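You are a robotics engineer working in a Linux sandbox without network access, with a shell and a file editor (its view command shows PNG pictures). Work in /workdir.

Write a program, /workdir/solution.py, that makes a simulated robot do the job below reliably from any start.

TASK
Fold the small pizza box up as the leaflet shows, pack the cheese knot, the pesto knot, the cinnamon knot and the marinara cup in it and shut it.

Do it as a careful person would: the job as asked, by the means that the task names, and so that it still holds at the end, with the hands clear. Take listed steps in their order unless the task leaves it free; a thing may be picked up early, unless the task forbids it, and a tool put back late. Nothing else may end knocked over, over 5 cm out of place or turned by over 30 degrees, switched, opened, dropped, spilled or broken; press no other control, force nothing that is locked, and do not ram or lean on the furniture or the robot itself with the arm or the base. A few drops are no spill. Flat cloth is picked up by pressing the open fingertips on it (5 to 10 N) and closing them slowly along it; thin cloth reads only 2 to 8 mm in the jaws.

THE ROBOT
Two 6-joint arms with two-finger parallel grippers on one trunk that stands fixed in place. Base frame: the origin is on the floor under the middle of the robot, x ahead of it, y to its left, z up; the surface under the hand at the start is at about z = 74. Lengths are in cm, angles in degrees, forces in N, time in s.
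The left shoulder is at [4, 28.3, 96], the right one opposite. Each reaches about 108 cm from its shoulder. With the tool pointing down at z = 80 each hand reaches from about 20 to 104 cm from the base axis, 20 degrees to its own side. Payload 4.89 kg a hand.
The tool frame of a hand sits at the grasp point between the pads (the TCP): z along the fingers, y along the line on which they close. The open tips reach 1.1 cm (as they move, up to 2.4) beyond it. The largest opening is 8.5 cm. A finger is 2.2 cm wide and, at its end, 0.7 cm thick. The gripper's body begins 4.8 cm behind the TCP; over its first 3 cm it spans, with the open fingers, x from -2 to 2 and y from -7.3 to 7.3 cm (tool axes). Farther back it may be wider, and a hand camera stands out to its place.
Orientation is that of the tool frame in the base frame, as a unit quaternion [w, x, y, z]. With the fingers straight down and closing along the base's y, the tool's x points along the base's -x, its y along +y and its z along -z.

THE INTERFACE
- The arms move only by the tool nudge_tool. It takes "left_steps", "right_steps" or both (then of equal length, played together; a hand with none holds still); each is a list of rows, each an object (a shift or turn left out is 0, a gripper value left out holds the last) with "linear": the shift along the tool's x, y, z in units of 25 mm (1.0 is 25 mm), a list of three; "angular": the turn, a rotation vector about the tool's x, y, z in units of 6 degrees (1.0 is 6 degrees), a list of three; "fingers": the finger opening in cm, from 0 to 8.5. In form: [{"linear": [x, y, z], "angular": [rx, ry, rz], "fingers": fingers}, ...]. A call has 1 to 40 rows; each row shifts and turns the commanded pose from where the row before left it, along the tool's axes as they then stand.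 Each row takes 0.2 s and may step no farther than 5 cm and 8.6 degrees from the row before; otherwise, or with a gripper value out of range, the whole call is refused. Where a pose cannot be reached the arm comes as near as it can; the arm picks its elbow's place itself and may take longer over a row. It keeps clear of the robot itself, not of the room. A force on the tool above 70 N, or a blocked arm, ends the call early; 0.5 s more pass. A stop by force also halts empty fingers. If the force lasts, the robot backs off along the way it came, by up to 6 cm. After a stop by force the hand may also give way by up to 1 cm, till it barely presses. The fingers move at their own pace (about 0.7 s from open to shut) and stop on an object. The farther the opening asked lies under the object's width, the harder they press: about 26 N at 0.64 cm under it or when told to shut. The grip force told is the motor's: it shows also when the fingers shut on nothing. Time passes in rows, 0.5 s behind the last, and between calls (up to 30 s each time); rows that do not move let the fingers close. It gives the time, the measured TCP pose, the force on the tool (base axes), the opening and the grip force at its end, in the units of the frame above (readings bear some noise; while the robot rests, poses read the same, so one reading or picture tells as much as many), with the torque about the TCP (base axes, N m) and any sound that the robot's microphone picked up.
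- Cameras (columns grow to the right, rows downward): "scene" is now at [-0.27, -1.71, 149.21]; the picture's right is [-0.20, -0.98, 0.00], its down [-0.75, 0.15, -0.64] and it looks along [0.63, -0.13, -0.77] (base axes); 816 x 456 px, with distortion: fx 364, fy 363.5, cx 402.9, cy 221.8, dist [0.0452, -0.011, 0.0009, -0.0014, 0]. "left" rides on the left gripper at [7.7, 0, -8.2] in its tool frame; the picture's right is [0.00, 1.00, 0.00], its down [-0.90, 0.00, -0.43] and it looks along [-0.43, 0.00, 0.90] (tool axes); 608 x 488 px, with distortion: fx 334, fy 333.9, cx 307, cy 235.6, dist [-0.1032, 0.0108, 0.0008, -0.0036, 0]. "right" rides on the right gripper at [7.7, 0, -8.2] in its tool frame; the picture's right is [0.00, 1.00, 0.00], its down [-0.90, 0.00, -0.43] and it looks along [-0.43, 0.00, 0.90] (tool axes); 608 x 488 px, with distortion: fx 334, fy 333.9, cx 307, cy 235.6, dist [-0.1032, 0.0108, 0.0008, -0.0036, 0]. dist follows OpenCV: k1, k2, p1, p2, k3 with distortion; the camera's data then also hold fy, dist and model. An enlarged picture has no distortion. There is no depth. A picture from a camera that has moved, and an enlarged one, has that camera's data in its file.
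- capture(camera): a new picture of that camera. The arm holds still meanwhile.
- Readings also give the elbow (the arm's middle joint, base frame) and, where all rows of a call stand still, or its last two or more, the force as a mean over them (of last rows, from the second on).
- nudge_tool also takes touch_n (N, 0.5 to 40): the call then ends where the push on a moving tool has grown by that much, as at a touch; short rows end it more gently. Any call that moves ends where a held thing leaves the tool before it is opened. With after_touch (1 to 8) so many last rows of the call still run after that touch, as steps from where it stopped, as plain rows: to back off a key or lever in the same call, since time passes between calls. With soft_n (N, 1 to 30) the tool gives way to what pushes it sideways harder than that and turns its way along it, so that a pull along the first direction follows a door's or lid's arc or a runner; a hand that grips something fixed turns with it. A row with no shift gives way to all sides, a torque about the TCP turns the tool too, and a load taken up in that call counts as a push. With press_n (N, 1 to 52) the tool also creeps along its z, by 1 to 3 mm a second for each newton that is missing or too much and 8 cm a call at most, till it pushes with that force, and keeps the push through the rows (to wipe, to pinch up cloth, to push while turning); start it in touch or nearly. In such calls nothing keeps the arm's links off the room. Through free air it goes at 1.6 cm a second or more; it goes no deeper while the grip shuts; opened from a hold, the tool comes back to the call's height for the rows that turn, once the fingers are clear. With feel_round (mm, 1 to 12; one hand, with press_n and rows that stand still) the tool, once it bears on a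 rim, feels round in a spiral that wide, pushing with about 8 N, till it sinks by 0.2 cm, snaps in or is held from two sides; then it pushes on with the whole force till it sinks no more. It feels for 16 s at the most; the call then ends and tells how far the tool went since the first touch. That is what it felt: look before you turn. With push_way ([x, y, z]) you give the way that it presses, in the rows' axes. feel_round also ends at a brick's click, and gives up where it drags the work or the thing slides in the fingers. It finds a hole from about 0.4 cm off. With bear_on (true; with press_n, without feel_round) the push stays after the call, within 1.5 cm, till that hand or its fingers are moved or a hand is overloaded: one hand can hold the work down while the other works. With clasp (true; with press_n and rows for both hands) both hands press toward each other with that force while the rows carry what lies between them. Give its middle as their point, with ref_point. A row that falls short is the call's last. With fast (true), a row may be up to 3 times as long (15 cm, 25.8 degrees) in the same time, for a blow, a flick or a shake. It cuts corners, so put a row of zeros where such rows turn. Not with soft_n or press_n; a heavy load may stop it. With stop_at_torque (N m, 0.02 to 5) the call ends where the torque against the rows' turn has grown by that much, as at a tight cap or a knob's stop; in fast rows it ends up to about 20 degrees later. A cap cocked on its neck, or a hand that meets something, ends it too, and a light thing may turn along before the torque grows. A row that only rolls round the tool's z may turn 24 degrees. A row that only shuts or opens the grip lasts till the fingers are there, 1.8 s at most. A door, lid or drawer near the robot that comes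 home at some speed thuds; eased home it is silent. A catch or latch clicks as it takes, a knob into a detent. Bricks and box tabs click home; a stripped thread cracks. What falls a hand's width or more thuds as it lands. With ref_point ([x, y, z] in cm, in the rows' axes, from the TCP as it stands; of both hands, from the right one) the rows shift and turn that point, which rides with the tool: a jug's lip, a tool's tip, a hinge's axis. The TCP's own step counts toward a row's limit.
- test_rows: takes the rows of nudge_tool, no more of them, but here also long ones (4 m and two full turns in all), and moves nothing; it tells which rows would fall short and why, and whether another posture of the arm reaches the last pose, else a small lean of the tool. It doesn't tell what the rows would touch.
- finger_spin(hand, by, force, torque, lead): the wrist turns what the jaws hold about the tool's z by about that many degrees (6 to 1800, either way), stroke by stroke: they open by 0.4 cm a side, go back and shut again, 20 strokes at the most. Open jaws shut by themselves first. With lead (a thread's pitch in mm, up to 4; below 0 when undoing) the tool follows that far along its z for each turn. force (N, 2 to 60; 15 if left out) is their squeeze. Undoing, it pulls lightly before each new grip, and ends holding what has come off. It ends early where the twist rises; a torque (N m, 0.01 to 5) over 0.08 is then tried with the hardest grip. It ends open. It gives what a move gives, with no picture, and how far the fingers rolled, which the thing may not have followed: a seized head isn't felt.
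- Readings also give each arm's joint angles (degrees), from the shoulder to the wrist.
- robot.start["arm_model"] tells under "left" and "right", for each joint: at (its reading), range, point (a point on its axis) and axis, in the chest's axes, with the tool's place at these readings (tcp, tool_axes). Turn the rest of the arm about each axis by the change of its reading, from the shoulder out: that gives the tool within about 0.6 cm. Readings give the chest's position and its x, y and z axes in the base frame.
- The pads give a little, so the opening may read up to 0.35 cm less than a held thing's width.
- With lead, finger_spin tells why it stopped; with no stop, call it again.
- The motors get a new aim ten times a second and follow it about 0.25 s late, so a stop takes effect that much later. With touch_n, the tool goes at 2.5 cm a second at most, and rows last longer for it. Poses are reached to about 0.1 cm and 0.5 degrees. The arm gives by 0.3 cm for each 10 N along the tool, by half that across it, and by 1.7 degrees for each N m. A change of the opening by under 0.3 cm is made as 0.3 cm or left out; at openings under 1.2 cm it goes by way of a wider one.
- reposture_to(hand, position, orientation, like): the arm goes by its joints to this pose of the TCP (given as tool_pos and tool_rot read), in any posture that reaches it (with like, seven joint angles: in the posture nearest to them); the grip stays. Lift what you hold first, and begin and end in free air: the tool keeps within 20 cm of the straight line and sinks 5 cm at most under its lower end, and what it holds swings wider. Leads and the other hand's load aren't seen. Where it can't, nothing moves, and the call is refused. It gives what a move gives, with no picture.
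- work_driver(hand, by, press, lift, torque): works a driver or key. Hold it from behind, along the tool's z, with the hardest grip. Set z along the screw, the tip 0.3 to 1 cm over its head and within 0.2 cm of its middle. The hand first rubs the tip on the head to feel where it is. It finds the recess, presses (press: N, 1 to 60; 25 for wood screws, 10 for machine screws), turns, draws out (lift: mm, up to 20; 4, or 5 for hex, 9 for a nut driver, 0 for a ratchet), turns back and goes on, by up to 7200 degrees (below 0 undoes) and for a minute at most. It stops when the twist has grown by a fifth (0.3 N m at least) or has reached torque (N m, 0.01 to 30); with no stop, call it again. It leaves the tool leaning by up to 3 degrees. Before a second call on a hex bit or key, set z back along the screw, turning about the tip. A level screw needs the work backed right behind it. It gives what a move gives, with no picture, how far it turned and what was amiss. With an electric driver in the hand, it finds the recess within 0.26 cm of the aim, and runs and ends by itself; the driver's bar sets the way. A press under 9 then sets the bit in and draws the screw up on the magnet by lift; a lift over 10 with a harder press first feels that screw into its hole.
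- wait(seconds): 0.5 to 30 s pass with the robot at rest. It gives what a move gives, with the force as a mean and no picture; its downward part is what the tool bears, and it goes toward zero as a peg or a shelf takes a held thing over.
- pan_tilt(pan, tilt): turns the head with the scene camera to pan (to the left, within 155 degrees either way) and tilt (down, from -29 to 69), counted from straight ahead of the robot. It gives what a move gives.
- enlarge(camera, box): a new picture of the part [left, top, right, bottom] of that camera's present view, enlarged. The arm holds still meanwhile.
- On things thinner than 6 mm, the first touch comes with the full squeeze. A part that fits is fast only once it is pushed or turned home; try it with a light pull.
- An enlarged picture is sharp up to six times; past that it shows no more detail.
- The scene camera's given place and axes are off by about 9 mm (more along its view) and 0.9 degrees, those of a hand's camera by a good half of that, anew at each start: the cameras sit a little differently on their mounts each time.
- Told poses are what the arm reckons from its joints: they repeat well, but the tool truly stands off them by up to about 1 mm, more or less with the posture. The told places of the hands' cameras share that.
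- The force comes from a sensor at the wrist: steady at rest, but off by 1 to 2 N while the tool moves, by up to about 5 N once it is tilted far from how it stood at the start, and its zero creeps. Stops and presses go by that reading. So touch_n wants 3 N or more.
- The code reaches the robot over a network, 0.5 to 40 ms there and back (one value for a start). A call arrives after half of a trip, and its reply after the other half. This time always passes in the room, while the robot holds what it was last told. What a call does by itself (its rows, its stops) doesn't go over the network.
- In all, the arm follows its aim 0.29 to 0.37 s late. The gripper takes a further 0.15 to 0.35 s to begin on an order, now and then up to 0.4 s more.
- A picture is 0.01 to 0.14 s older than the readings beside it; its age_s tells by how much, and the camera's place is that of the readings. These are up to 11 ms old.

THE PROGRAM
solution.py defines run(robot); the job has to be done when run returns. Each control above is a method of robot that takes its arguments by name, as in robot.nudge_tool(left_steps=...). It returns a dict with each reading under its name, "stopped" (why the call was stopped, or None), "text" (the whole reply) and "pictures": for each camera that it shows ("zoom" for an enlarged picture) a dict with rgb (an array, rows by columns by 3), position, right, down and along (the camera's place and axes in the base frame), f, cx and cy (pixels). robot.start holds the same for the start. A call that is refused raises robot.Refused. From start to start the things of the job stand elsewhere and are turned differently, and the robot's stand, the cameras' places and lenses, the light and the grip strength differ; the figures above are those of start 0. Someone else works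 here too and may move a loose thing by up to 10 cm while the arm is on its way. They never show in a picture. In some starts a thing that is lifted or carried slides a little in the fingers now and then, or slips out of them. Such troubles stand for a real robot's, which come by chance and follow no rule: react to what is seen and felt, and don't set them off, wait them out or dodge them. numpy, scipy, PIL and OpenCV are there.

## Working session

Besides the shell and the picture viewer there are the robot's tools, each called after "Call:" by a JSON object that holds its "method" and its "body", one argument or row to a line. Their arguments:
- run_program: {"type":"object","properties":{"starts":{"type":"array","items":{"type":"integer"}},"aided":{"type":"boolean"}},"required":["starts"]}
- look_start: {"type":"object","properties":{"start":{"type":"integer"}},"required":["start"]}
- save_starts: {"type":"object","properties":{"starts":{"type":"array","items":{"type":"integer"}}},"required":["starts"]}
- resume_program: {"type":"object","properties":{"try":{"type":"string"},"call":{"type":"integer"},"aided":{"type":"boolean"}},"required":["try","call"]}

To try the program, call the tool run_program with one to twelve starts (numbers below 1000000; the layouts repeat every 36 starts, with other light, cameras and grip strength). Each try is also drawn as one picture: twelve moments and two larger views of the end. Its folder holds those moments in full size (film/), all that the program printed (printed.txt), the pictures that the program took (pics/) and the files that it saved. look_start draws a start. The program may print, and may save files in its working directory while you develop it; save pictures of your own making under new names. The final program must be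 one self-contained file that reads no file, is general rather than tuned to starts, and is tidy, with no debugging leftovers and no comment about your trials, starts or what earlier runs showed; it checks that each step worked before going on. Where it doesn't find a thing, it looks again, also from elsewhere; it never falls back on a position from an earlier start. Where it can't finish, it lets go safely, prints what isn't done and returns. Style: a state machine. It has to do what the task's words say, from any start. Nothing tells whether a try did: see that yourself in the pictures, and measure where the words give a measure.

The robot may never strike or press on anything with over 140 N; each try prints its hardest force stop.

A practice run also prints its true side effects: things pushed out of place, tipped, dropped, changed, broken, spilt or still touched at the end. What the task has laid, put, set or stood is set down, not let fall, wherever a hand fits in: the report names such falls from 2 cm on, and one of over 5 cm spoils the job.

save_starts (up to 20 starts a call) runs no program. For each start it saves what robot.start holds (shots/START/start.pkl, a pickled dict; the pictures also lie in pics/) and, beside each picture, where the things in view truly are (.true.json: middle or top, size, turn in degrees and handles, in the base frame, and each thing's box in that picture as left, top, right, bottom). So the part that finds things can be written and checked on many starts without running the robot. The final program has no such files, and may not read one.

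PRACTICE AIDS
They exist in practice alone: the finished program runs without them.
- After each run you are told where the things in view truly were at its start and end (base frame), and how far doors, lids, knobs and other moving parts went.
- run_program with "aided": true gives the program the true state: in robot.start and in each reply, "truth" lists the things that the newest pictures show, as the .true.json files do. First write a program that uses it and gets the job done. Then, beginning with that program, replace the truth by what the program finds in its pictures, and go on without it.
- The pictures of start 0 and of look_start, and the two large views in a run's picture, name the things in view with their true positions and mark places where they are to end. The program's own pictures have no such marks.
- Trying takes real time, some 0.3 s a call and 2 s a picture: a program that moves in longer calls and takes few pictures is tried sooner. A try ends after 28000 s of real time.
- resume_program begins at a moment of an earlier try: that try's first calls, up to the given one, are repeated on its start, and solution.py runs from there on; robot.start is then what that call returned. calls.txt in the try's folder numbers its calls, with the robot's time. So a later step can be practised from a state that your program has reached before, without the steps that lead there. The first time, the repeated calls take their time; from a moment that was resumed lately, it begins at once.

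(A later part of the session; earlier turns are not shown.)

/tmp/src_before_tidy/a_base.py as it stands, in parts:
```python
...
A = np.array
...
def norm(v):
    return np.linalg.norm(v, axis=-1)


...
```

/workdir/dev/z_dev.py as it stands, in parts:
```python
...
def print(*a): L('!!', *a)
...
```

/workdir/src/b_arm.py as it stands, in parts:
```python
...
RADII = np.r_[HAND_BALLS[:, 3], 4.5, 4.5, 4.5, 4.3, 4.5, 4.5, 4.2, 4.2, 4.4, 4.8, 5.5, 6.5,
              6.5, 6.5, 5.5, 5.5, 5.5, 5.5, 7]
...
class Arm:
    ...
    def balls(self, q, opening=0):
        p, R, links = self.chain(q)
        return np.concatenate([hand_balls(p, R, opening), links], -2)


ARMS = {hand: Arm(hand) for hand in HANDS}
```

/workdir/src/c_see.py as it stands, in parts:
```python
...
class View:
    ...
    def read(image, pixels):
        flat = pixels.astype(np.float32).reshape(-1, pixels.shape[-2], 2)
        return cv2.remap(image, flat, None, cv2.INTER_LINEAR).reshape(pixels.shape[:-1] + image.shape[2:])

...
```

```bash
cd /workdir && cat src/f_move.py
```

```text
# ------------------------------------------------------------------------------------ moving

Pose = namedtuple('Pose', 'p R fingers', defaults=[None])


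def shifted(pose, by):
    return pose._replace(p=pose.p + by)


def stepped(start, way, step, turn):
    """The poses of a way, with more put in between where a step would be too long."""
    poses = []
    for pose in way:
        spin = Rotation.from_matrix(start.R.T @ pose.R).as_rotvec(degrees=True)
        count = int(max(norm(pose.p - start.p) / step, norm(spin) / turn) - 1e-6) + 1
        poses += [Pose(start.p + (pose.p - start.p) * k / count,
                       start.R @ rot(unit(spin), norm(spin) * k / count), pose.fingers)
                  for k in range(1, count + 1)]
        start = pose
    return poses


def row_between(a, b):
    spin = Rotation.from_matrix(a.R.T @ b.R).as_rotvec(degrees=True)
    row = {'linear': np.round(a.R.T @ (b.p - a.p) / 2.5, 5).tolist(),
           'angular': np.round(spin / 6, 5).tolist()}
    return row if b.fingers is None else {**row, 'fingers': float(b.fingers)}


def waypoints(hand, ends):
    """The given postures of an arm, the same lifted, and high ones all round in which it may wait."""
    arm = ARMS[hand]
    p, R, _ = arm.chain(A(ends))
    lifted, slack = arm.solve(p[:, None] + np.outer([6, 14, 24], UP), np.stack([R] * 3, 1))
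    places = A([arm.base + out * heading(swing * arm.side) + up * UP for swing in range(-50, 80, 25)
                for out, up in ((36, 18), (52, 18), (42, 34))])
    waiting = arm.solve(places, A([down(180)] * len(places)))[0]
    waiting[:, 5] = np.resize(np.clip(A(ends)[:, 5], -120, 120), len(places))
    return np.concatenate([ends, lifted[slack > 0.5], waiting])


class Routes:
    """Free ways for both arms, moved one at a time along straight lines of their joint angles."""
    WIDE = 2.5

    def __init__(self, room, box, ends, openings):
        self.room, self.box, self.openings = room, box, openings
        self.postures = [waypoints(hand, ends[hand]) for hand in HANDS]
        self.shapes = [ARMS[hand].balls(q, openings[hand]) for hand, q in zip(HANDS, self.postures)]
        self.efforts = [(abs(q[:, None] - q) * (1.3, 1.3, 1, 1, 1, 0.8)).max(-1) for q in self.postures]
        left, right = map(self.clearance, self.shapes)
        apart = ball_gap(self.shapes[0][:, None], self.shapes[1]) - 1
        self.gaps = np.minimum(np.minimum.outer(left, right), apart)
        self.leg = lru_cache(None)(self.leg)

    def clearance(self, balls):
        return np.min([self.room.clearance(balls), (self.box.distance(balls) - RADII).min(-1),
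                       balls[:, 0, 2] - TABLE - 6], 0)

    def leg(self, arm, a, b):
        a, b = self.postures[arm][[a, b]]
        path = np.linspace(a, b, 2 + int(abs(b - a).max() / 2.5))
        balls = ARMS[HANDS[arm]].balls(path, self.openings[HANDS[arm]])
        return path, balls, self.clearance(balls), abs(path - a)[:, :5].max(1) * 0.1

    def is_free(self, arm, before, after):
        """Whether one arm's move keeps wide of everything, but for its ends."""
        _, balls, clearance, along = self.leg(arm, before[arm], after[arm])
        least = np.minimum(self.gaps[before] + along, self.gaps[after] + along[::-1]) - 0.4
        least, other = np.minimum(least, self.WIDE), self.shapes[1 - arm][before[1 - arm]]
        return (clearance > least).all() and (ball_gap(balls, other) - 1 > least).all()

    def search(self, wanted):
        """The cheapest moves, as (hand, joint angles), from the first postures to a wanted pair."""
        wanted = np.argwhere(wanted & (self.gaps > min(-0.5, self.gaps[0, 0])))
        if not len(wanted):
            return None
        usable = self.gaps >= min(self.WIDE, self.gaps[0, 0], self.gaps[tuple(wanted.T)].max()) - 0.4
        left = np.min([np.add.outer(self.efforts[0][i], self.efforts[1][j]) for i, j in wanted], 0)
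        queue, came = [(0, 0, (0, 0), None, 0)], {}
        for _ in range(2500):
            if not queue:
                break
            _, cost, pair, before, arm = heapq.heappop(queue)
            if pair in came or (before and not self.is_free(arm, before, pair)):
                continue
            came[pair] = before, arm
            if left[pair] == 0:
                moves = []
                while came[pair][0]:
                    (before, arm), after = came[pair], pair
                    moves.insert(0, (HANDS[arm], self.leg(arm, before[arm], after[arm])[0]))
                    pair = before
                return moves
            for arm in (0, 1):
                for k, total in enumerate(cost + self.efforts[arm][pair[arm]] + 8):
                    after = (pair[0], k) if arm else (k, pair[1])
                    if usable[after] and after not in came:
                        heapq.heappush(queue, (total + 1.3 * left[after], total, after, pair, arm))
        return None


class Motion:
    """Moves the arms, keeping them clear of the room, the box and each other."""

    def __init__(self, robot):
        self.robot, self.reading = robot, robot.start
        self.aim = {hand: self.pose(hand) for hand in HANDS}
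        self.room, self.box = Room(), Box()
        self.clicks = self.slips = 0

    def read(self, hand, what):
        return A(self.reading[f'{hand}_{what}'], float)

    def pose(self, hand):
        turn = Rotation.from_quat(np.roll(self.read(hand, 'tool_rot'), -1))
        return Pose(self.read(hand, 'tool_pos'), turn.as_matrix())

    def tip(self, hand):
        """Where the closed fingertips are, in the box frame."""
        pose = self.pose(hand)
        return self.box.local(pose.p + pose.R[:, 2] * TIP)

    def joints(self, hand):
        return ARMS[hand].solve(*self.pose(hand)[:2])[0]

    def shape(self, hand):
        return ARMS[hand].balls(self.joints(hand), self.read(hand, 'opening'))

    def at(self, tip, R, fingers=None):
        """The pose that puts the closed fingertips at a point of the box frame."""
        R = self.box.axes @ R
        return Pose(self.box.world(tip) - R[:, 2] * TIP, R, fingers)

    def settle(self, *hands):
        self.aim.update({hand: self.pose(hand) for hand in hands})

    def go_together(self, ways, step=3.0, turn=6.0, rest=0, **options):
        """Move hands through their poses, then rest for some rows. Tells if a touch ended it."""
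        paths = {hand: stepped(self.aim[hand], way, step, turn) for hand, way in ways.items()}
        count = max(map(len, paths.values())) + rest
        paths = {hand: [self.aim[hand]] + path + [path[-1]._replace(fingers=None)] * (count - len(path))
                 for hand, path in paths.items()}
        for first in range(0, count, 40):
            self.reading = self.robot.nudge_tool(**options, **{
                f'{hand}_steps': list(map(row_between, path[first:first + 40], path[first + 1:]))
                for hand, path in paths.items()})
            self.aim.update({hand: path[min(first + 40, count)]._replace(fingers=None)
                             for hand, path in paths.items()})
            self.clicks += self.reading['text'].count('click')
            stop = self.reading['stopped'] or ''
            if 'out of reach' in self.reading['text']:
                short = max(norm(self.pose(hand).p - self.aim[hand].p) for hand in ways)
                self.settle(*ways)
                if short > 1 and not stop:
                    raise Trouble('an arm fell short of its pose')
            if stop:
                self.settle(*ways)
                if 'left the tool' in stop:
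                    self.slips += 1
                    done = first + int(re.search(r'row (\d+)', stop)[1])
                    ways = {hand: path[min(done + 1, count):] for hand, path in paths.items()}
                    return self.go_together(ways, step, turn, **options)
                if 'touch_n' in options and 'changed by' in stop:
                    return True
                raise Trouble(stop)
        if 'press_n' in options:
            self.settle(*ways)
        return False

    def go(self, hand, way, **options):
        return self.go_together({hand: way}, **options)

    def stay(self, hand, fingers=None, rest=3, **options):
        """Stand still for some rows, perhaps setting the fingers."""
        self.go(hand, [self.aim[hand]._replace(fingers=fingers)], rest=rest, **options)

    def feel_along(self, hand, way, **options):
        """Move through free air with care; a touch that is met twice at one place is an obstacle."""
        met = np.inf
        while self.go(hand, way, touch_n=6, **options):
            if norm(self.aim[hand].p - met) < 0.7:
                raise Trouble('something is in the way of the fingers')
            met, way = self.aim[hand].p, way[-1:]

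    def land(self, hand, pose):
        """Come down until the fingers touch, which has to be near the pose."""
        self.feel_along(hand, [shifted(pose, 1.2 * UP)])
        if not self.go(hand, [shifted(pose, -1.2 * UP)], step=0.3, touch_n=4):
            raise Trouble('the fingers found nothing to press on')

    def pressing(self, hand, force):
        """The options of a move that pushes straight down; the arm gives more across the tool."""
        below = -self.aim[hand].R[2]
        way = unit(below * (1.5, 1.5, 1))
        return {'press_n': float(force * way @ below), 'push_way': way.tolist()}

    def rise(self, hand, height=HOVER):
        """Draw a hand back along its axis until its fingertips are so high, or as far as it can go."""
        self.settle(hand)
        load = self.read(hand, 'force')[2]
        if load > 5:
            self.go(hand, [shifted(self.aim[hand], UP * (load / 25 + 0.6))], step=0.8, rest=1)
            self.settle(hand)
        p, R, _ = self.aim[hand]
        lifts = np.arange(0.5, height - self.tip(hand)[2] + 0.5, 0.5)
        way = [Pose(p + R[:, 2] / R[2, 2] * lift, R) for lift in lifts]
        way = [pose for pose in way if ARMS[hand].solve(pose.p, R)[1] > 0.2]
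        if way:
            self.go(hand, [way[0], way[-1]], rest=1)
            self.settle(hand)

    def travel(self, goals, sweep=None, sight=None):
        """Bring one hand or both to their poses through free air.

        A second arm without a goal keeps off the shapes in `sweep` and out of the balls of `sight`.
        """
        self.settle(*HANDS)
        ends = {hand: [self.joints(hand)] for hand in HANDS}
        openings = {hand: self.read(hand, 'opening') for hand in HANDS}
        for hand, pose in goals.items():
            ends[hand].append(ARMS[hand].solve(pose.p, pose.R)[0])
            openings[hand] = pose.fingers
        routes, wanted = Routes(self.room, self.box, ends, openings), []
        for hand, shapes, others in zip(HANDS, routes.shapes, routes.shapes[::-1]):
            if hand in goals:
                wanted.append(np.arange(len(shapes)) == 1)
                continue
            busy = others[1:2] if sweep is None else np.r_[others[1:2], sweep]
            fine = ball_gap(shapes[:, None], busy).min(1) > 4
            if sight is not None:
                fine &= (norm(shapes[:, :, None] - sight[:, :3]) > RADII[:, None] + sight[:, 3]).all((1, 2))
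            wanted.append(fine)
        moves = routes.search(np.outer(*wanted))
        if moves is None:
            raise Blocked('there is no free way for the arms')
        for hand, legs in groupby(moves, lambda move: move[0]):
            fingers = goals[hand].fingers if hand in goals else None
            self.follow(hand, np.concatenate([path for _, path in legs]), fingers)

    def follow(self, hand, path, fingers):
        p, R, _ = ARMS[hand].chain(path)
        effort = np.maximum(norm(np.diff(p, axis=0)) / 4.4, A(list(map(angle_between, R, R[1:]))) / 7.8)
        effort = np.r_[0, np.cumsum(effort + 1e-6)]
        marks = np.linspace(0, effort[-1], 2 + int(effort[-1]))[1:]
        p, R, _ = ARMS[hand].chain(np.stack([np.interp(marks, effort, joint) for joint in path.T], -1))
        self.go(hand, [Pose(*pose, fingers) for pose in zip(p, R)], step=4.9, turn=8.5, rest=1)
        self.settle(hand)


class Sight(Motion):
    """Takes the hand cameras to where they see, and keeps the picture of the box up to date."""
    CAMERA, GAZE = A([7.7, 0, -8.2]), A([-0.3, 0, 0.954])

    def __init__(self, robot):
        super().__init__(robot)
        self.cameras = {hand: Camera() for hand in HANDS}
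        self.locked, self.doubted = (), None

    def picture(self, hand):
        picture = self.robot.capture(camera=hand)['pictures'][hand]
        return View(picture, self.cameras[hand], zip(self.shape(OTHER[hand]), RADII + 0.5))

    def view_of(self, focus, distance, yaws, hands=HANDS):
        """The view, if there is one, from above a point, at the earliest of the yaws that suits."""
        options = []
        for hand, (rank, yaw), lean in product(hands, enumerate(yaws), (0, 12, 24, 36)):
            arm = ARMS[hand]
            R = rot(heading(azimuth(arm.base - focus) + 90), lean) @ down(yaw, 17.5, yaw + 180)
            for more in (0, 5, 10):
                p = focus - R @ (self.GAZE * (distance + more) + self.CAMERA)
                q, slack = arm.solve(p, R)
                balls = arm.balls(q, 8.5)
                if min(slack, self.room.clearance(balls), (self.box.distance(balls) - RADII).min()) > 1.5:
                    effort = abs(q - self.joints(hand)).max() + 2 * norm(p - arm.base)
                    options.append((25 * rank + 12 * (lean + more) + effort, hand, Pose(p, R, 8.5)))
                    break
        for _, hand, pose in sorted(options, key=lambda option: option[0])[:8]:
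            eye = pose.p + pose.R @ self.CAMERA
            with suppress(Blocked):
                self.travel({hand: pose}, sight=np.linspace([*eye, 4], [*focus, 22], 6))
                return [self.picture(hand)]
        return []

    def slack_folds(self):
        """The folds that spring, with how far they may be off."""
        return {name: 8 if name in FRONT else 3 for name, fold in self.box.folds.items()
                if abs(fold) > 5 and name not in self.locked}

    def locate(self, *hands):
        """Correct the box's pose from where the cameras are now.

        A doubt ends the step, unless the same pose was doubted before and has been inspected since.
        """
        box, share, _ = fit_box([self.picture(hand) for hand in hands], self.box, self.slack_folds())
        if share > 0.45 and self.box.is_near(box.pose, 1.5):
            self.box = self.box.at(box.pose)
        elif self.doubted is None or not self.box.is_near(self.doubted, 0.7):
            self.doubted = self.box.pose
            raise Trouble('the box is not where it was')

    def inspect(self, names=(), focus=(0, 7)):
        """Look at the box from above; find its pose anew, and how far the named panels are folded."""
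        views = []
        for turns, distance in (((0, 180, 30, 210, -30, 150, 60, 240, -60, 120), 38),
                                ((90, 270, 60, 240), 46)):
            views += self.view_of(self.box.world([*focus, 0]), distance, self.box.pose[2] + A(turns))
            box = measure_box(views, self.box, names, self.slack_folds()) if views else None
            if box is not None:
                self.box = box
                return views
        raise Trouble('the box is not to be seen')
```

```bash
cd /workdir && head -c 29000 src/g_job.py
```

```text
# ----------------------------------------------------------------------------------- the job

REST = {**dict.fromkeys(SIDES, 90), **dict.fromkeys(EARS + WINGS, 93), 'flap': 68}
LID = ('back wall', 'lid')
TABS = 2
GRIPS = dict(zip(THINGS, ((4.85, 0.08), (4.85, 0.08), (4.85, 0.03), (4.75, 0.3))))  # first opening, step


class Job(Sight):
    """The state machine: each state is a method that acts, checks and returns the next state."""
    TRIES, TROUBLES, STATES = 6, 16, 170

    def __init__(self, robot):
        super().__init__(robot)
        self.places, self.views, self.done, self.failures = {}, [], set(), defaultdict(list)
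        self.groups, self.task = make_tasks(self.places), None
        self.skills = {**dict.fromkeys(SIDES + WINGS + ('flap',), self.fold_panel),
                       **dict.fromkeys(EARS, self.fold_ear), **dict.fromkeys(THINGS, self.pack),
                       'front wall': self.crease_front, 'inner wall': self.roll_front,
                       'lift': self.lift_lid, 'raise': self.raise_lid, 'shut': self.shut}

    def run(self):
        state, troubles = self.find_blank, 0
        for _ in range(self.STATES):
            try:
                state = state()
            except (Trouble, self.robot.Refused) as trouble:
                print(f'{state.__name__.replace("_", " ")}: {trouble}')
                if state in self.skills.values():
                    self.failures[self.task.name] += [self.box.pose] * (1 + isinstance(trouble, Blocked))
                troubles += 1
                state = self.recover if troubles <= self.TROUBLES else None
            if state is None:
                break
        if self.pending():
            print('Not done:', ', '.join(task.name for group in self.pending() for task in group))
            with suppress(Trouble, self.robot.Refused):
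                self.let_go()

    # ------------------------------------------------------------------------------- surveying

    def find_blank(self):
        """Look the table over for the flat blank, then set both cameras right by it."""
        self.room, self.box, self.views = Room(), Box(), []
        under = {hand: self.aim[hand].p * (1, 1, 0) + TABLE * UP for hand in HANDS}
        for ahead, aside in ((-8, 0), (25, 0), (-5, 35), (25, 35)):
            for hand in HANDS:
                focus = under[hand] + (ahead, aside * ARMS[hand].side, 0)
                self.views += self.view_of(focus, 52, [180], [hand])
            box, score = search_box(self.views, Box()) if ahead > 0 and self.views else (None, 0)
            if score > 0.45:
                break
        else:
            raise Trouble('the blank is not to be seen')
        close = []
        for hand in HANDS:
            for y, turns in ((-3, (0, 30, -30)), (7, (90, 270, 60, 240)), (18, (180, 150, 210))):
                close += self.view_of(box.world([0, y, 0]), 42, box.pose[2] + A(turns), [hand])
        learn_colours(close, box)
        self.views += close
        self.box, share, _ = fit_box(self.views, box, slide=(3, 5), calibrate=True,
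                                     reaches=(20, 14, 8, 5, 3, 3))
        if share < 0.7:
            raise Trouble('the blank does not show plainly')
        return self.find_tray

    def find_tray(self):
        """Look closer at whatever may be the knots and the cup, then chart the table."""
        found = [find_things(view) for view in self.views]
        hints = [knot[0] for knots, _ in found for knot in knots] + [cup for _, cups in found for cup in cups]
        while hints:
            crowd = max(([hint for hint in hints if norm(hint - middle) < 13] for middle in hints), key=len)
            focus = A([*np.mean(crowd, 0), TABLE])
            for yaws in ((180, 150, 210), (90, 270, 120, 240)):
                for view in self.view_of(focus, 39, yaws):
                    self.places.update(name_things(*find_things(view)) or {})
                    if self.places:
                        self.room.chart(self.views + [view], self.box, tray_under(self.places))
                        return self.choose
            hints = [hint for hint in hints if norm(hint - focus[:2]) > 13]
        raise Trouble('the knots and the cup are not to be seen')

    # -------------------------------------------------------------------------------- deciding

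    def pending(self):
        """The groups of steps that are still to do."""
        groups = [[task for task in group if task.name not in self.done] for group in self.groups]
        return [group for group in groups if group]

    def margin(self, task, box):
        """How well a pose of the box suits a step; not at all where that step has failed twice."""
        failed = sum(box.is_near(pose, 5) for pose in self.failures[task.name])
        return -9 if failed > 1 else task.margin(self.room, box)

    def choose(self):
        """Take up a next step that can be done where the box lies, or have the box moved."""
        if not self.pending() or max(map(len, self.failures.values()), default=0) > self.TRIES:
            return None
        self.places.update({name: self.box.world([*slot, 0])[:2] for name, slot in zip(THINGS, SLOTS)
                            if name in self.done})
        group = self.pending()[0]
        margins = [self.margin(task, self.box) for task in group]
        if max(margins) < 0.4:
            return self.slide_box
        self.task = group[np.argmax(margins)]
        return self.skills[self.task.name]

    def judge(self, worked):
        """Note how the present step came out."""
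        if worked:
            self.done.add(self.task.name)
        else:
            self.failures[self.task.name].append(self.box.pose)
        return self.choose

    def let_go(self):
        """Open the fingers a little and lift both hands, the one that presses harder last."""
        for hand in sorted(HANDS, key=lambda hand: self.read(hand, 'force')[2]):
            self.settle(hand)
            if self.read(hand, 'opening') > 0.15 and self.tip(hand)[2] < 25:
                self.stay(hand, min(8.5, self.read(hand, 'opening') + 2))
            self.rise(hand)

    def recover(self):
        self.let_go()
        if not self.places:
            return self.find_blank
        name = self.task.name if self.task else None
        self.inspect(FRONT if name in FRONT and not self.locked else (name,) if name in REST else
                     LID if name in ('lift', 'raise', 'shut') else ())
        return self.choose

    def slide_box(self):
        """Slide the box towards a pose where the next steps can be done, as far as one grip goes."""
        groups = self.pending()
        demands = [lambda box: max(self.margin(task, box) for task in groups[0])]
        demands += [partial(self.margin, task) for group in groups for task in group]
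        pinching = max(self.box.folds[name] for name in SIDES) > 70
        path = Moves(self.room, self.box, pinching).best(self.box, demands)
        if path is None:
            raise Trouble('there is no place for the next step')
        before, fingers = self.box, 3 * pinching
        for hand, p, R in plan_slides(self.room, self.box, path)[:6]:
            over = p - 10 * R[..., 2]
            sweep = ARMS[hand].balls(ARMS[hand].solve(np.r_[p, over], np.r_[R, R])[0], 3)
            with suppress(Blocked):
                self.travel({hand: Pose(over[0], R[0], fingers)}, sweep=sweep)
                break
        else:
            raise Trouble('no hand reaches the box')
        self.locate(hand)
        grip = Pose(self.box.world(before.local(p[0])), self.box.axes @ before.axes.T @ R[0])
        if pinching:
            self.feel_along(hand, [shifted(grip, -5 * grip.R[:, 2]), grip])
            self.stay(hand, 0)
            self.go(hand, list(map(Pose, p[1:], R[1:])), step=1.5, turn=3, rest=1)
        else:
            self.land(hand, grip)
            self.stay(hand, **self.pressing(hand, 11))
            self.go(hand, [shifted(self.aim[hand], each - p[0]) for each in p[1:]], step=1.2, rest=1,
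                    **self.pressing(hand, 11))
        self.box = self.box.at(path[len(p) - 1])
        self.stay(hand, fingers)
        self.rise(hand)
        self.inspect()
        return self.choose

    # --------------------------------------------------------------------------------- folding

    def take_stance(self, force, fingers=0):
        """Bring both hands over their places and have one of them hold the box down."""
        _, worker, way, hold = self.task.stance(self.room, self.box)
        self.travel({worker: self.at(*way[0], fingers), OTHER[worker]: self.at(*hold[1], 0)})
        self.locate(*HANDS)
        self.land(OTHER[worker], self.at(*hold[0]))
        self.stay(OTHER[worker], rest=6, bear_on=True, **self.pressing(OTHER[worker], force))
        return worker, way

    def stand_off(self, worker):
        self.rise(worker)
        self.rise(OTHER[worker])

    def peel(self, hand, R, crease, out, reach, force, lift, curl=()):
        """Lift a panel's edge off the table by friction, unless it stands up enough to give way."""
        def at(out_by, height):
            return self.at(crease + out * (out_by + 1.1) + UP * height, R)

        def resistance():
            return (self.read(hand, 'force') - unloaded) @ self.box.axes @ out

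        self.feel_along(hand, [at(reach + 0.9, 9), at(reach + 0.9, 0.6)])
        self.stay(hand, rest=2)
        unloaded = self.read(hand, 'force')
        heights = np.cumsum(np.minimum(0.08 * 1.18 ** np.arange(40), 0.45))
        heights = heights[heights < reach * sin(lift)]
        for wanted, low in ((force, 0.03), (1.1 * force, -0.02), (1.2 * force, -0.07)):
            self.settle(hand)
            self.go(hand, [at(reach + 0.5, low)], step=0.4)
            push = wanted / 24
            for _ in range(5):
                self.go(hand, [at(reach - push, low)], step=0.15, rest=2)
                if resistance() > 0.93 * wanted:
                    break
                push += min((wanted - resistance()) / 18, 0.6)
            else:
                if resistance() < 6:
                    return
                raise Trouble('the box gives way')
            shift = (self.tip(hand) - crease) @ out - 1.1 - reach
            self.box, push = self.box.at(self.box.pose + self.box.axes @ out * shift), push + shift
            self.go(hand, list(map(at, np.sqrt(reach ** 2 - heights ** 2) - push, heights)), step=1)
            lifted = resistance() > 2.5
            if lifted and curl:
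                self.go(hand, [at(*curl)], step=0.3, rest=3)
            self.go(hand, [at(reach + 0.8, self.tip(hand)[2]), at(reach + 0.8, 0.2)], step=1.5)
            if lifted:
                return
        raise Trouble('the edge slips off the fingers')

    def overfold(self):
        """How far to bend the present panel so that it springs back to where it should rest."""
        name = self.task.name
        short = REST[name] - self.box.folds[name] if self.box.folds[name] > 40 else 0
        return OVERFOLD[name] + np.clip(short / 0.62, 0, 6)

    def judge_fold(self, focus):
        name = self.task.name
        self.box = self.box.folded({name: REST[name]})
        self.inspect((name,), focus)
        return self.judge(self.box.folds[name] > REST[name] - 8 - 3 * len(self.failures[name]))

    def fold_panel(self):
        """Fold up a side, a wing or the flap, past upright so that it stays standing."""
        name, top = self.task.name, self.overfold()
        panel, reach = BLANK[name], width(name)
        hand, way = self.take_stance(44)
        R, out, along = way[0][1], heading(panel.out), heading(panel.out + 90)
        crease = panel.hinge * (1, 1, 0)
        if self.box.folds[name] < 30:
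            self.peel(hand, R, crease, out, reach, 26, 38)
        else:
            self.feel_along(hand, [self.at(way[1][0] + UP, R)])
        self.go(hand, [self.at(crease + out * (reach + by) + 0.12 * UP, R) for by in (1.8, 0.4)], step=1)
        path = [self.at(tip, R) for tip in over_path(name, top, (way[-1][0] - crease) @ along)]
        self.go(hand, path, step=1, rest=20)
        self.go(hand, path[:-14:-3] + [shifted(path[-13], self.box.axes @ (2 * out + UP))], step=1.5)
        self.stand_off(hand)
        self.judge_fold((0, 0) if name in SIDES else (0, 22))
        if self.box.folds[name] > 60:
            self.box = self.box.folded({ear: -32 for ear in EARS if BLANK[ear].parent == name})
        return self.choose

    def fold_ear(self):
        """Sweep an ear round its crease, past square so that it stays turned in."""
        name, top = self.task.name, self.overfold()
        hand, ((_, R), *_) = self.take_stance(20)
        path = [self.at(tip, R) for tip in ear_path(name, R, top)]
        self.feel_along(hand, [shifted(path[0], 6 * UP), path[0]])
        self.go(hand, path, step=2, rest=14)
        self.go(hand, path[:6:-2], step=2)
        self.go(hand, [self.at(tip, R) for tip in side_push(name, R)[:3]], step=1.2, rest=3)
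        self.go(hand, [self.at(side_push(name, R)[3], R)])
        self.stand_off(hand)
        return self.judge_fold((0, 0))

    def crease_front(self):
        """Push the front wall upright and bend its inner wall over; both spring part of the way back."""
        hand, ((_, R), *_, (_, last)) = self.take_stance(35)
        if self.box.corners('inner wall')[:, 2].max() > TABLE + 1.3:
            self.feel_along(hand, [self.at((0, -22, 9), R), self.at((0, -22, 0.5), R)])
        else:
            self.peel(hand, R, A([0, -9.65, 0]), -Y, 10.5, 13, 20, curl=(7.7, 4.5))
        path = [self.at(*pose) for pose in front_path(R, angle_between(R, last))]
        self.go(hand, path, step=1.3, rest=8)
        self.go(hand, [self.at(tip, last) for tip in ((0, -7, 6), (0, -12, 7), (0, -16, 10))], step=1.2)
        self.stand_off(hand)
        self.box = self.box.folded(CREASED)
        self.inspect(FRONT, (0, 4))
        creased = self.box.folds['wall top'] + self.box.folds['inner wall'] > 45
        if creased and self.box.folds['front wall'] > 35:
            self.box = self.box.folded(CREASED)
        return self.judge(creased)

    def roll_over(self, hand, R):
        """Stand the front wall up with one finger, then pinch its inner wall down behind the ears."""
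        def astride(y, z, opening, tilt=0):
            return self.at((0, y, z) - rot(X, tilt)[:, 1] * opening / 2, rot(X, tilt) @ R, opening)

        self.feel_along(hand, [astride(-18, 9, 4.5, 20), astride(-18, 3.8, 4.5, 20)])
        standing_up = ((-13.5, 3.8), (-10.5, 5.3), (-9, 5.7), (-5.8, 5.5))
        self.go(hand, [astride(y, z, 4.5, 20) for y, z in standing_up], step=0.6)
        self.go(hand, [astride(-5.9, 4.6, 5.2)], turn=3)
        self.go(hand, [astride(-5.9, 4.3, 5.2)], step=0.5)
        for y, z, opening in ((-5.9, 4.0, 4.2), (-6.2, 3.0, 3.7), (-7.0, 2.6, 2.9)):
            self.go(hand, [astride(y, z, opening)], rest=2)
        for lean, y, z in ((8, -7.0, 2.3), (16, -6.9, 1.8), (24, -6.9, 1.3), (30, -7.0, 1.05)):
            tip, tilt, opening = wall_pinch(lean, y, z)
            self.go(hand, [self.at(tip, tilt @ R, opening)], turn=3, rest=2)
        for y in (-7.7, -8.4, -9.3):
            tip, tilt, opening = wall_pinch(30, y, 1.05)
            self.go(hand, [self.at(tip, tilt @ R, opening - 0.7)], rest=4)
        self.stay(hand, 5)
        self.go(hand, [self.at((0, -9.15, 6.5), R)], step=1)
        self.box = self.box.folded(dict.fromkeys(FRONT, 90))

    def roll_front(self):
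        """Roll the front wall over the ears, press till its tabs click and gauge its thickness."""
        hand, way = self.take_stance(20, fingers=4.5)
        R = way[-2][1]
        if self.box.folds['front wall'] < 80:
            self.roll_over(hand, R)
        self.go(hand, [self.at((0, -9.15, HOVER), R)])
        self.stay(hand, 0)
        self.settle(hand)
        for y in (-9.0, -8.6, -9.4):
            self.feel_along(hand, [self.at((0, y, 6.5), R)])
            self.go(hand, [self.at((0, y, 4.1), R)], step=0.5, rest=2)
            self.go(hand, [self.at((0, -9.2, 6.5), R)])
            if self.clicks >= TABS:
                break
        self.stay(hand, 3)
        self.feel_along(hand, [self.at((0, -9.2, 3), R)])
        self.stay(hand, 0, rest=4)
        thickness = self.read(hand, 'opening')
        self.stay(hand, 3)
        self.stand_off(hand)
        locked = 0.6 < thickness < 1.4 and (self.clicks >= TABS or self.failures['inner wall'])
        if locked:
            self.box, self.locked = self.box.folded(WALLED), tuple(WALLED)
        elif self.failures['inner wall']:
            self.done.remove('front wall')
        self.inspect(() if locked else FRONT, (0, 0))
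        return self.judge(locked)

    def swing(self):
        """How far the lid's edge stands up from the table, as an angle about the back wall's foot."""
        _, y, z = lid_point(*(self.box.folds[name] for name in LID))
        return azimuth((y - 9.65, z))

    def lift_lid(self):
        """Lift the lid by its flap so that its creases give and it stays off the table."""
        hand, way = self.take_stance(20, fingers=4.5)
        yaw, (tip, R) = azimuth(way[0][1][:, 0]), way[1]
        self.feel_along(hand, [self.at(tip + (0, 0.7, 6), R), self.at(tip + (0, 0.7, 0), R)])
        self.go(hand, [self.at(tip, R, 0)], rest=4)
        path = [self.at(*flap_grip(swing, yaw)) for swing in range(5, 70, 5)]
        self.go(hand, path, rest=3)
        self.go(hand, path[:3:-1])
        self.stay(hand, 4)
        self.go(hand, [shifted(path[4], -5 * path[4].R[:, 2])])
        self.box = self.box.folded({'back wall': 15, 'lid': 5})
        self.stand_off(hand)
        self.inspect(LID, (0, 16))
        return self.judge(self.swing() > 6)

    def swing_up(self, hand):
        """Get a fingertip under the lid's edge and swing the lid upright."""
        self.feel_along(hand, [self.at(BEHIND_LID + 14 * UP, down(90)), self.at(BEHIND_LID, down(90))])
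        swings = (9, 14, 20, 26, 32, 40, 50, 60, 70, 80, 90)
        self.go(hand, [self.at(lid_arc(swing), down(90)) for swing in swings], step=1.5)

    def raise_lid(self):
        """Stand the back wall up against the ears; the lid then leans back, open."""
        hand, _ = self.take_stance(20)
        self.swing_up(hand)
        self.go(hand, [self.at(tip, BACK_PUSH) for tip in TO_BACK_WALL], step=1.5, rest=5)
        self.go(hand, [self.at(tip, BACK_PUSH) for tip in FROM_BACK_WALL], step=2)
        self.box = self.box.folded({'back wall': 30, 'lid': 5})
        self.stand_off(hand)
        self.inspect(LID, (0, 12))
        return self.judge(self.swing() > 12)

    def shut(self):
        """Swing the lid over, tuck its flap in behind the front wall and press it home."""
        hand, _ = self.take_stance(10)
        tucker = OTHER[hand]

        def push(*swings):
            return [self.at(*lid_push(swing)) for swing in swings]

        def tuck(y, z):
            return self.at(A([0, y, z]) + 1.1 * TUCK[:, 0], TUCK)

        self.swing_up(hand)
        self.go(hand, push(100, 110, 120, 128), step=1)
        self.go(tucker, [tuck(-8.6, 7.5), tuck(-12.3, 8)], rest=1)
        self.settle(tucker)
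        self.go(hand, push(135, 140, 145, 150, 155, 160, 164), step=1)
        self.go(tucker, [tuck(-7.6, 8)], step=0.7, rest=1)
        self.go_together({hand: push(166, 168, 170, 172),
                          tucker: [tuck(-7.6 - 0.15 * k, 8 - 0.38 * k) for k in (1, 2, 3, 4)]})
        self.go(tucker, [tuck(-11, 7), tuck(-16, 14)])
        self.go(hand, push(180, 185), step=0.4, rest=4, touch_n=25)
        self.go(hand, push(165), step=0.5)
        self.box = self.box.folded({'back wall': 90, 'lid': 90, 'flap': 90})
        self.rise(hand, 20)
        self.rise(tucker, 20)
        self.inspect(LID, (0, 0))
        return self.judge(self.box.folds['back wall'] > 80 and self.box.folds['lid'] > 84)

    # --------------------------------------------------------------------------------- packing

    def spot(self, view):
        """Note where a view shows the things to be; tells if the one to pack is among them."""
        knots, cups = find_things(view)
        sought, knots = self.task.name, [middle for middle, _ in knots]
        names, middles = (THINGS[:3], knots) if sought in THINGS[:3] else (THINGS[3:], cups)
        if middles:
            gaps = norm(A([self.places[name] for name in names])[:, None] - A(middles))
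            for row, column in zip(*linear_sum_assignment(np.minimum(gaps, 30) ** 2)):
                if names[row] == sought and gaps[row, column] < 25:
                    self.places[sought] = middles[column]
                    return True
        return False

    def seek(self):
        """Look for the thing to pack from above its last place."""
        focus = A([*self.places[self.task.name], TABLE])
        for yaws, distance in (((180, 150, 210, 120, 240), 32), ((90, 270, 60, 300), 42), ((0, 30, 330), 42)):
            if any(map(self.spot, self.view_of(focus, distance, yaws))):
                return
        raise Trouble(f'the {self.task.name} is not to be seen')

    def floor_under(self, place):
        """The height of what a thing stands on: the box's base, the tray or the table."""
        point = A([*place, TABLE])
        return CARD if abs(self.box.local(point)).max() < 9 else 0.4 * (self.room.lookup(point)[2] < -1)

    def close_softly(self, hand):
        """Narrow the fingers bit by bit, each time from wider open, until they just hold."""
        first, step = GRIPS[self.task.name]
        for opening in np.arange(first, 3.8, -step):
            self.go(hand, [self.aim[hand]._replace(fingers=fingers) for fingers in (5.45, opening)], rest=3)
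            forces = [self.read(hand, 'grasp_force')]
            while forces[0] > 0.3 and len(forces) < 3:
                self.stay(hand, rest=1)
                forces.append(self.read(hand, 'grasp_force'))
            if np.mean(forces) > 0.8:
                return
        raise Trouble('there is nothing between the fingers')

    def carries(self, hand):
        """Whether the thing is still between the fingers, by their force or else by a look."""
        if self.read(hand, 'grasp_force') > 0.4:
            return True
        view, pose = self.picture(hand), self.pose(hand)
        points = pose.p + A([(x, y, 0.8) for x in (0, 1) for y in (-1, 0, 1)]) @ pose.R.T
        return doughy(view.read(view.colour, view.project(points))[:, :2] - view.camera.table).mean() > 0.5

    def carry(self, hand, path):
        """Take the held thing along a path and lower it at the end; tells if it stayed in the fingers."""
        for first in [0, *range(1, len(path) - 1, 8)]:
            leg = path[first:min(first + 8, len(path) - 1)] if first else path[:1]
            self.go(hand, leg, step=2, rest=2)
            if not self.carries(hand):
                self.places[self.task.name] = leg[len(leg) // 2].p[:2]
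                return False
        slips = self.slips
        if self.go(hand, [shifted(path[-1], 1.5 * UP)], step=1, touch_n=6) and self.tip(hand)[2] > 3:
            raise Trouble('the thing meets something on its way down')
        held = self.slips == slips
        self.go(hand, path[-1:], step=0.4, rest=1, touch_n=5)
        self.places[self.task.name] = path[-1].p[:2]
        return held

    def pack(self):
        """Take the next thing gently, carry it low into the box and set it down in its slot."""
        name, slot = self.task.name, self.task.slot
        _, hand, first, then, lean = self.task.reach(self.room, self.box)

        def grips(feet, back=0):
            yaws = np.linspace(first, then, len(feet))
            return [Pose(*gripping(foot, yaw, lean, back)) for foot, yaw in zip(feet, yaws)]

        expected, target = self.places[name], self.box.world([*slot, CARD + 0.05])
        line = grips(np.linspace([*expected, TABLE + 6], target, 6)) + grips([target + HOVER * UP] * 2)[1:]
        sweep = ARMS[hand].balls(A([ARMS[hand].solve(p, R)[0] for p, R, _ in line]), 7)
        self.travel({hand: grips([A([*expected, TABLE])], 10.3)[0]._replace(fingers=7)}, sweep=sweep)
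        if not self.spot(self.picture(hand)):
            self.seek()
            return self.choose
        place = self.places[name]
        if norm(place - expected) > 1.5:
            return self.choose
        grip, = grips([A([*place, TABLE + self.floor_under(place)])])
        self.feel_along(hand, [shifted(grip, -7 * grip.R[:, 2]), grip])
        self.close_softly(hand)
        path = grips([*carry_path(self.box, place, target[:2]), target])
        try:
            set_down = self.carry(hand, path)
        except Trouble:
            set_down, reached = False, norm(A([pose.p for pose in path[:-1]]) - self.pose(hand).p).argmin()
            self.carry(hand, path[reached::-1] + [grip])
        self.stay(hand, self.read(hand, 'opening') + 1.3)
        self.rise(hand)
        if not any(map(self.spot, self.inspect(focus=(0, 0)))):
            self.seek()
        return self.judge(set_down and norm(self.box.local(A([*self.places[name], TABLE]))[:2] - slot) < 1.5)


def run(robot):
    Job(robot).run()
```

```bash
cd /workdir && tail -c +29001 src/g_job.py; cat dev/ld.py; tail -3 runs/062_start0/log.txt
```

```text
import glob,pickle,json,time,sys,os
from PIL import Image
for f in sorted(glob.glob('/workdir/src/[a-y]_*.py')): exec(compile(open(f).read(),f,'exec'))
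np.set_printoptions(precision=2,suppress=True,linewidth=200)
def truth(s):
    T={}
    for c in ['scene','left','right']:
        for t in json.load(open(f'/workdir/shots/{s}/pics/000_{c}.true.json'))['things']: T[t['name']]=t
    return T
def start(s): return pickle.load(open(f'/workdir/shots/{s}/start.pkl','rb'))
def tpose(T): b=T['small pizza box']; return A([*b['centre'][:2],b['yaw']])
def overlay(rgb,view,box,k=2):
    im=cv2.resize(rgb,None,fx=k,fy=k,interpolation=cv2.INTER_CUBIC); e=Edges(box,view)
    for p,r in zip(e.pixels,e.rim): cv2.circle(im,(int(round((p[0]+.5)*k-.5)),int(round((p[1]+.5)*k-.5))),1,(255,0,0) if r else (0,0,255),-1)
    return im
def sheet(tiles,n,name='m'):
    tiles=list(tiles); tiles+=[tiles[0]*0]*(-len(tiles)%n)
    Image.fromarray(np.vstack([np.hstack(tiles[i:i+n]) for i in range(0,len(tiles),n)])).save(f'/workdir/pics/{name}.png')
def looks(run):
    d=(glob.glob(f"/workdir/runs/{run}") or glob.glob(f"/workdir/runs/{run}*"))[0]; D=pickle.load(open(d+'/looks.pkl','rb'))
    P=[p for p in sorted(glob.glob(d+'/pics/*_left.png')+glob.glob(d+'/pics/*_right.png'),key=lambda p:int(os.path.basename(p).split('_')[0])) if not os.path.basename(p).startswith('000')][-len(D):]
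    assert len(P)==len(D),(len(P),len(D))
    for e,p in zip(D,P):
        assert p.endswith(e['hand']+'.png'); e['file']=p; e['run']=os.path.basename(d)
    return D
def picture(e):
    j=json.load(open(e['file'][:-3]+'json')); j=j.get('camera',j) if isinstance(j.get('camera'),dict) else j
    j['rgb']=A(Image.open(e['file']).convert('RGB')); return j
def view(e,cam=None):
    if cam is None: cam=Camera(); vars(cam).update(e['camera'])
    p=picture(e); v=View(p,cam,zip(e['other'],RADII+0.5)); v.rgb=p['rgb']; return v
def label(im,t):
    im=np.ascontiguousarray(im); cv2.putText(im,t,(4,16),cv2.FONT_HERSHEY_SIMPLEX,0.55,(0,0,0),3); cv2.putText(im,t,(4,16),cv2.FONT_HERSHEY_SIMPLEX,0.55,(255,255,0),1); return im
def job_at(run,k):
    """A Job in the state saved at call k, with the arms where calls.txt / log say"""
    s=pickle.load(open(f'/workdir/runs/{run}/state{k}.pkl','rb'))
    class R: start=s.get('reading') or {h+'_'+w:v for h in HANDS for w,v in (('tool_pos',[50,20*ARMS[h].side,110]),('tool_rot',[0,0,1,0]),('opening',8.5))}
    job=Job(R); job.room.maps=s['maps'].astype(np.float32)/4; job.box=Box(*s['box']); job.places.update(s['places']); job.done,job.locked=s['done'],s['locked']
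    return job
def room_picture(job,k=2):
    m=job.room.maps; im=np.zeros(GRID_SIZE+(3,),np.uint8); im[m[...,0]>0]=150; im[m[...,1]<=0]=(200,60,60); im[m[...,2]<=0]=(60,60,200); im[footprint(job.box)]=(200,170,100)
    im=cv2.resize(im,None,fx=k,fy=k,interpolation=cv2.INTER_NEAREST)
    for h,c in zip(HANDS,((0,255,0),(255,255,0))):
        for b,r in zip(job.shape(h),RADII): cv2.circle(im,[int(v) for v in ((b[:2]-GRID_LOW)/CELL*k)[::-1]],int(r/CELL*k),c,1)
    return np.ascontiguousarray(im[::-1,::-1])
n 2000 398.7168366909027
!! Not done: right side, left side, right front ear, left front ear, right back ear, left back ear, front wall, inner wall, right wing, left wing, flap, lift, raise, cheese knot, pesto knot, cinnamon knot, marinara cup, shut
== END t=8.7 calls 2 cpu 37 
```

```bash
cd /workdir && cat > dev/cal_self.py <<'EOF'
exec(open('/workdir/dev/ld.py').read())
D=pickle.load(open('runs/062_start0/self.pkl','rb'))
from collections import Counter
C=Counter()
GROUP=A(['fing']*4+['grip']*6+['cam']*2+['back']+['hand']*2+['wr3']*2+['wlink']*3+['wr1']*3+['fore']*6+['elb']+['upper']*6)
print(len(GROUP),len(RADII))
S=[]
for name,w,P,op,text in D:
    m=re.findall(r'(left|right) hand would fall short: row ([\d, ]+) \(row (\d+): ([^;]*); short by ([\d.]+) cm and ([\d.]+)',text)
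    C[tuple(sorted(x[3] for x in m)) if m else text[:30]]+=1
    S.append((name,w,P,m))
for k,v in C.most_common(): print(v,k)
def raws(P,k):
    a,b=ARMS['left'].balls(P['left'][k],0),ARMS['right'].balls(P['right'][k],0)
    return norm(a[:,None]-b)-RADII[:,None]-RADII
rec=[]
for name,w,P,m in S:
    if len(m)>=1 and all('other arm' in x[3] for x in m):
        k=min(int(x[2]) for x in m)
        g=raws(P,k); g0=raws(P,k-1); i,j=np.unravel_index(g.argmin(),g.shape)
        rec.append((g.min(),g0.min(),i,j,k,float(m[0][4]),name))
rec.sort(reverse=True)
for r in rec[:50]: print('%.1f (prev %.1f) %d %d %s-%s row %d short %.1f %s'%(r[0],r[1],r[2],r[3],GROUP[r[2]],GROUP[r[3]],r[4],r[5],r[6]))
print(len(rec),np.percentile([r[0] for r in rec],[50,80,90,95,99]))
EOF
python3 dev/cal_self.py
```

```text
36 36
1237 every row is in reach
678 ('the arm would meet the other arm',)
38 ('the arm would meet the other arm', "the arm would meet the robot's body")
36 ("the arm would meet the robot's body",)
7 ('the arm would meet the other arm', 'the arm would meet the other arm')
4 ("the arm would meet the robot's body", "the arm would meet the robot's body")
4.2 (prev 5.6) 7 31 grip-upper row 37 short 0.9 shut
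3.7 (prev 5.0) 30 30 upper-upper row 37 short 0.8 raise
3.7 (prev 4.0) 30 16 upper-wr3 row 40 short 0.6 left front ear
3.6 (prev 4.8) 30 16 upper-wr3 row 38 short 0.9 raise
3.5 (prev 6.9) 16 30 wr3-upper row 32 short 0.9 raise
3.4 (prev 6.0) 15 31 wr3-upper row 38 short 1.1 raise
3.2 (prev 5.8) 16 30 wr3-upper row 36 short 1.7 raise
3.1 (prev 6.2) 30 16 upper-wr3 row 32 short 1.6 shut
3.0 (prev 3.9) 30 16 upper-wr3 row 36 short 1.5 right front ear
2.7 (prev 4.8) 16 30 wr3-upper row 32 short 1.8 inner wall
2.7 (prev 3.7) 16 30 wr3-upper row 37 short 1.9 inner wall
2.4 (prev 2.9) 31 16 upper-wr3 row 37 short 2.2 left front ear
2.4 (prev 13.4) 34 16 upper-wr3 row 14 short 4.4 front wall
2.2 (prev 3.3) 10 22 cam-wr1 row 37 short 0.4 left side
2.1 (prev 2.6) 15 35 wr3-upper row 17 short 5.2 inner wall
2.1 (prev 4.0) 10 35 cam-upper row 39 short 0.9 left side
2.1 (prev 4.3) 24 23 fore-fore row 36 short 1.2 right front ear
2.0 (prev 2.0) 10 21 cam-wr1 row 39 short 1.0 inner wall
2.0 (prev 2.3) 15 35 wr3-upper row 15 short 2.9 left wing
2.0 (prev 5.2) 16 30 wr3-upper row 37 short 2.4 left back ear
1.9 (prev 2.3) 15 34 wr3-upper row 23 short 3.9 shut
1.9 (prev 3.7) 16 30 wr3-upper row 39 short 1.1 raise
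1.9 (prev 4.7) 16 30 wr3-upper row 35 short 0.4 shut
1.9 (prev 0.9) 7 21 grip-wr1 row 34 short 1.1 front wall
1.8 (prev 2.8) 17 35 wlink-upper row 40 short 0.7 right side
1.7 (prev 2.3) 22 10 wr1-cam row 39 short 1.2 right wing
1.7 (prev 2.1) 22 10 wr1-cam row 40 short 0.4 right side
1.6 (prev 1.9) 15 35 wr3-upper row 19 short 0.4 left back ear
1.6 (prev 3.3) 18 34 wlink-upper row 39 short 0.6 shut
1.6 (prev 1.9) 31 16 upper-wr3 row 40 short 0.6 shut
1.6 (prev 3.8) 7 21 grip-wr1 row 38 short 1.0 right side
1.5 (prev 1.7) 19 25 wlink-fore row 37 short 2.4 inner wall
1.5 (prev 3.4) 21 7 wr1-grip row 37 short 1.0 left side
1.5 (prev 3.6) 19 23 wlink-fore row 35 short 0.7 front wall
1.4 (prev 1.5) 14 35 hand-upper row 15 short 1.3 right side
1.4 (prev 3.0) 19 23 wlink-fore row 38 short 0.4 front wall
1.4 (prev 2.8) 21 6 wr1-grip row 38 short 1.7 right side
1.4 (prev 2.7) 26 19 fore-wlink row 38 short 0.7 raise
1.3 (prev 3.8) 10 35 cam-upper row 37 short 0.6 flap
1.3 (prev 3.9) 5 35 grip-upper row 38 short 2.0 lift
1.2 (prev 2.0) 23 19 fore-wlink row 39 short 0.4 left back ear
1.2 (prev 2.0) 7 35 grip-upper row 38 short 0.9 shut
1.1 (prev 13.4) 15 35 wr3-upper row 14 short 1.5 flap
1.1 (prev 2.5) 21 18 wr1-wlink row 37 short 0.4 left side
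1.1 (prev 1.0) 22 23 wr1-fore row 36 short 3.0 right back ear
1.1 (prev 2.7) 6 35 grip-upper row 39 short 1.6 front wall
1.1 (prev 1.4) 19 23 wlink-fore row 36 short 1.0 left back ear
1.1 (prev 2.1) 31 16 upper-wr3 row 38 short 1.4 shut
1.0 (prev 1.3) 10 35 cam-upper row 16 short 3.0 right side
1.0 (prev 2.2) 22 9 wr1-grip row 37 short 0.6 right front ear
685 [-1.38  0.06  0.78  1.43  3.15]
```

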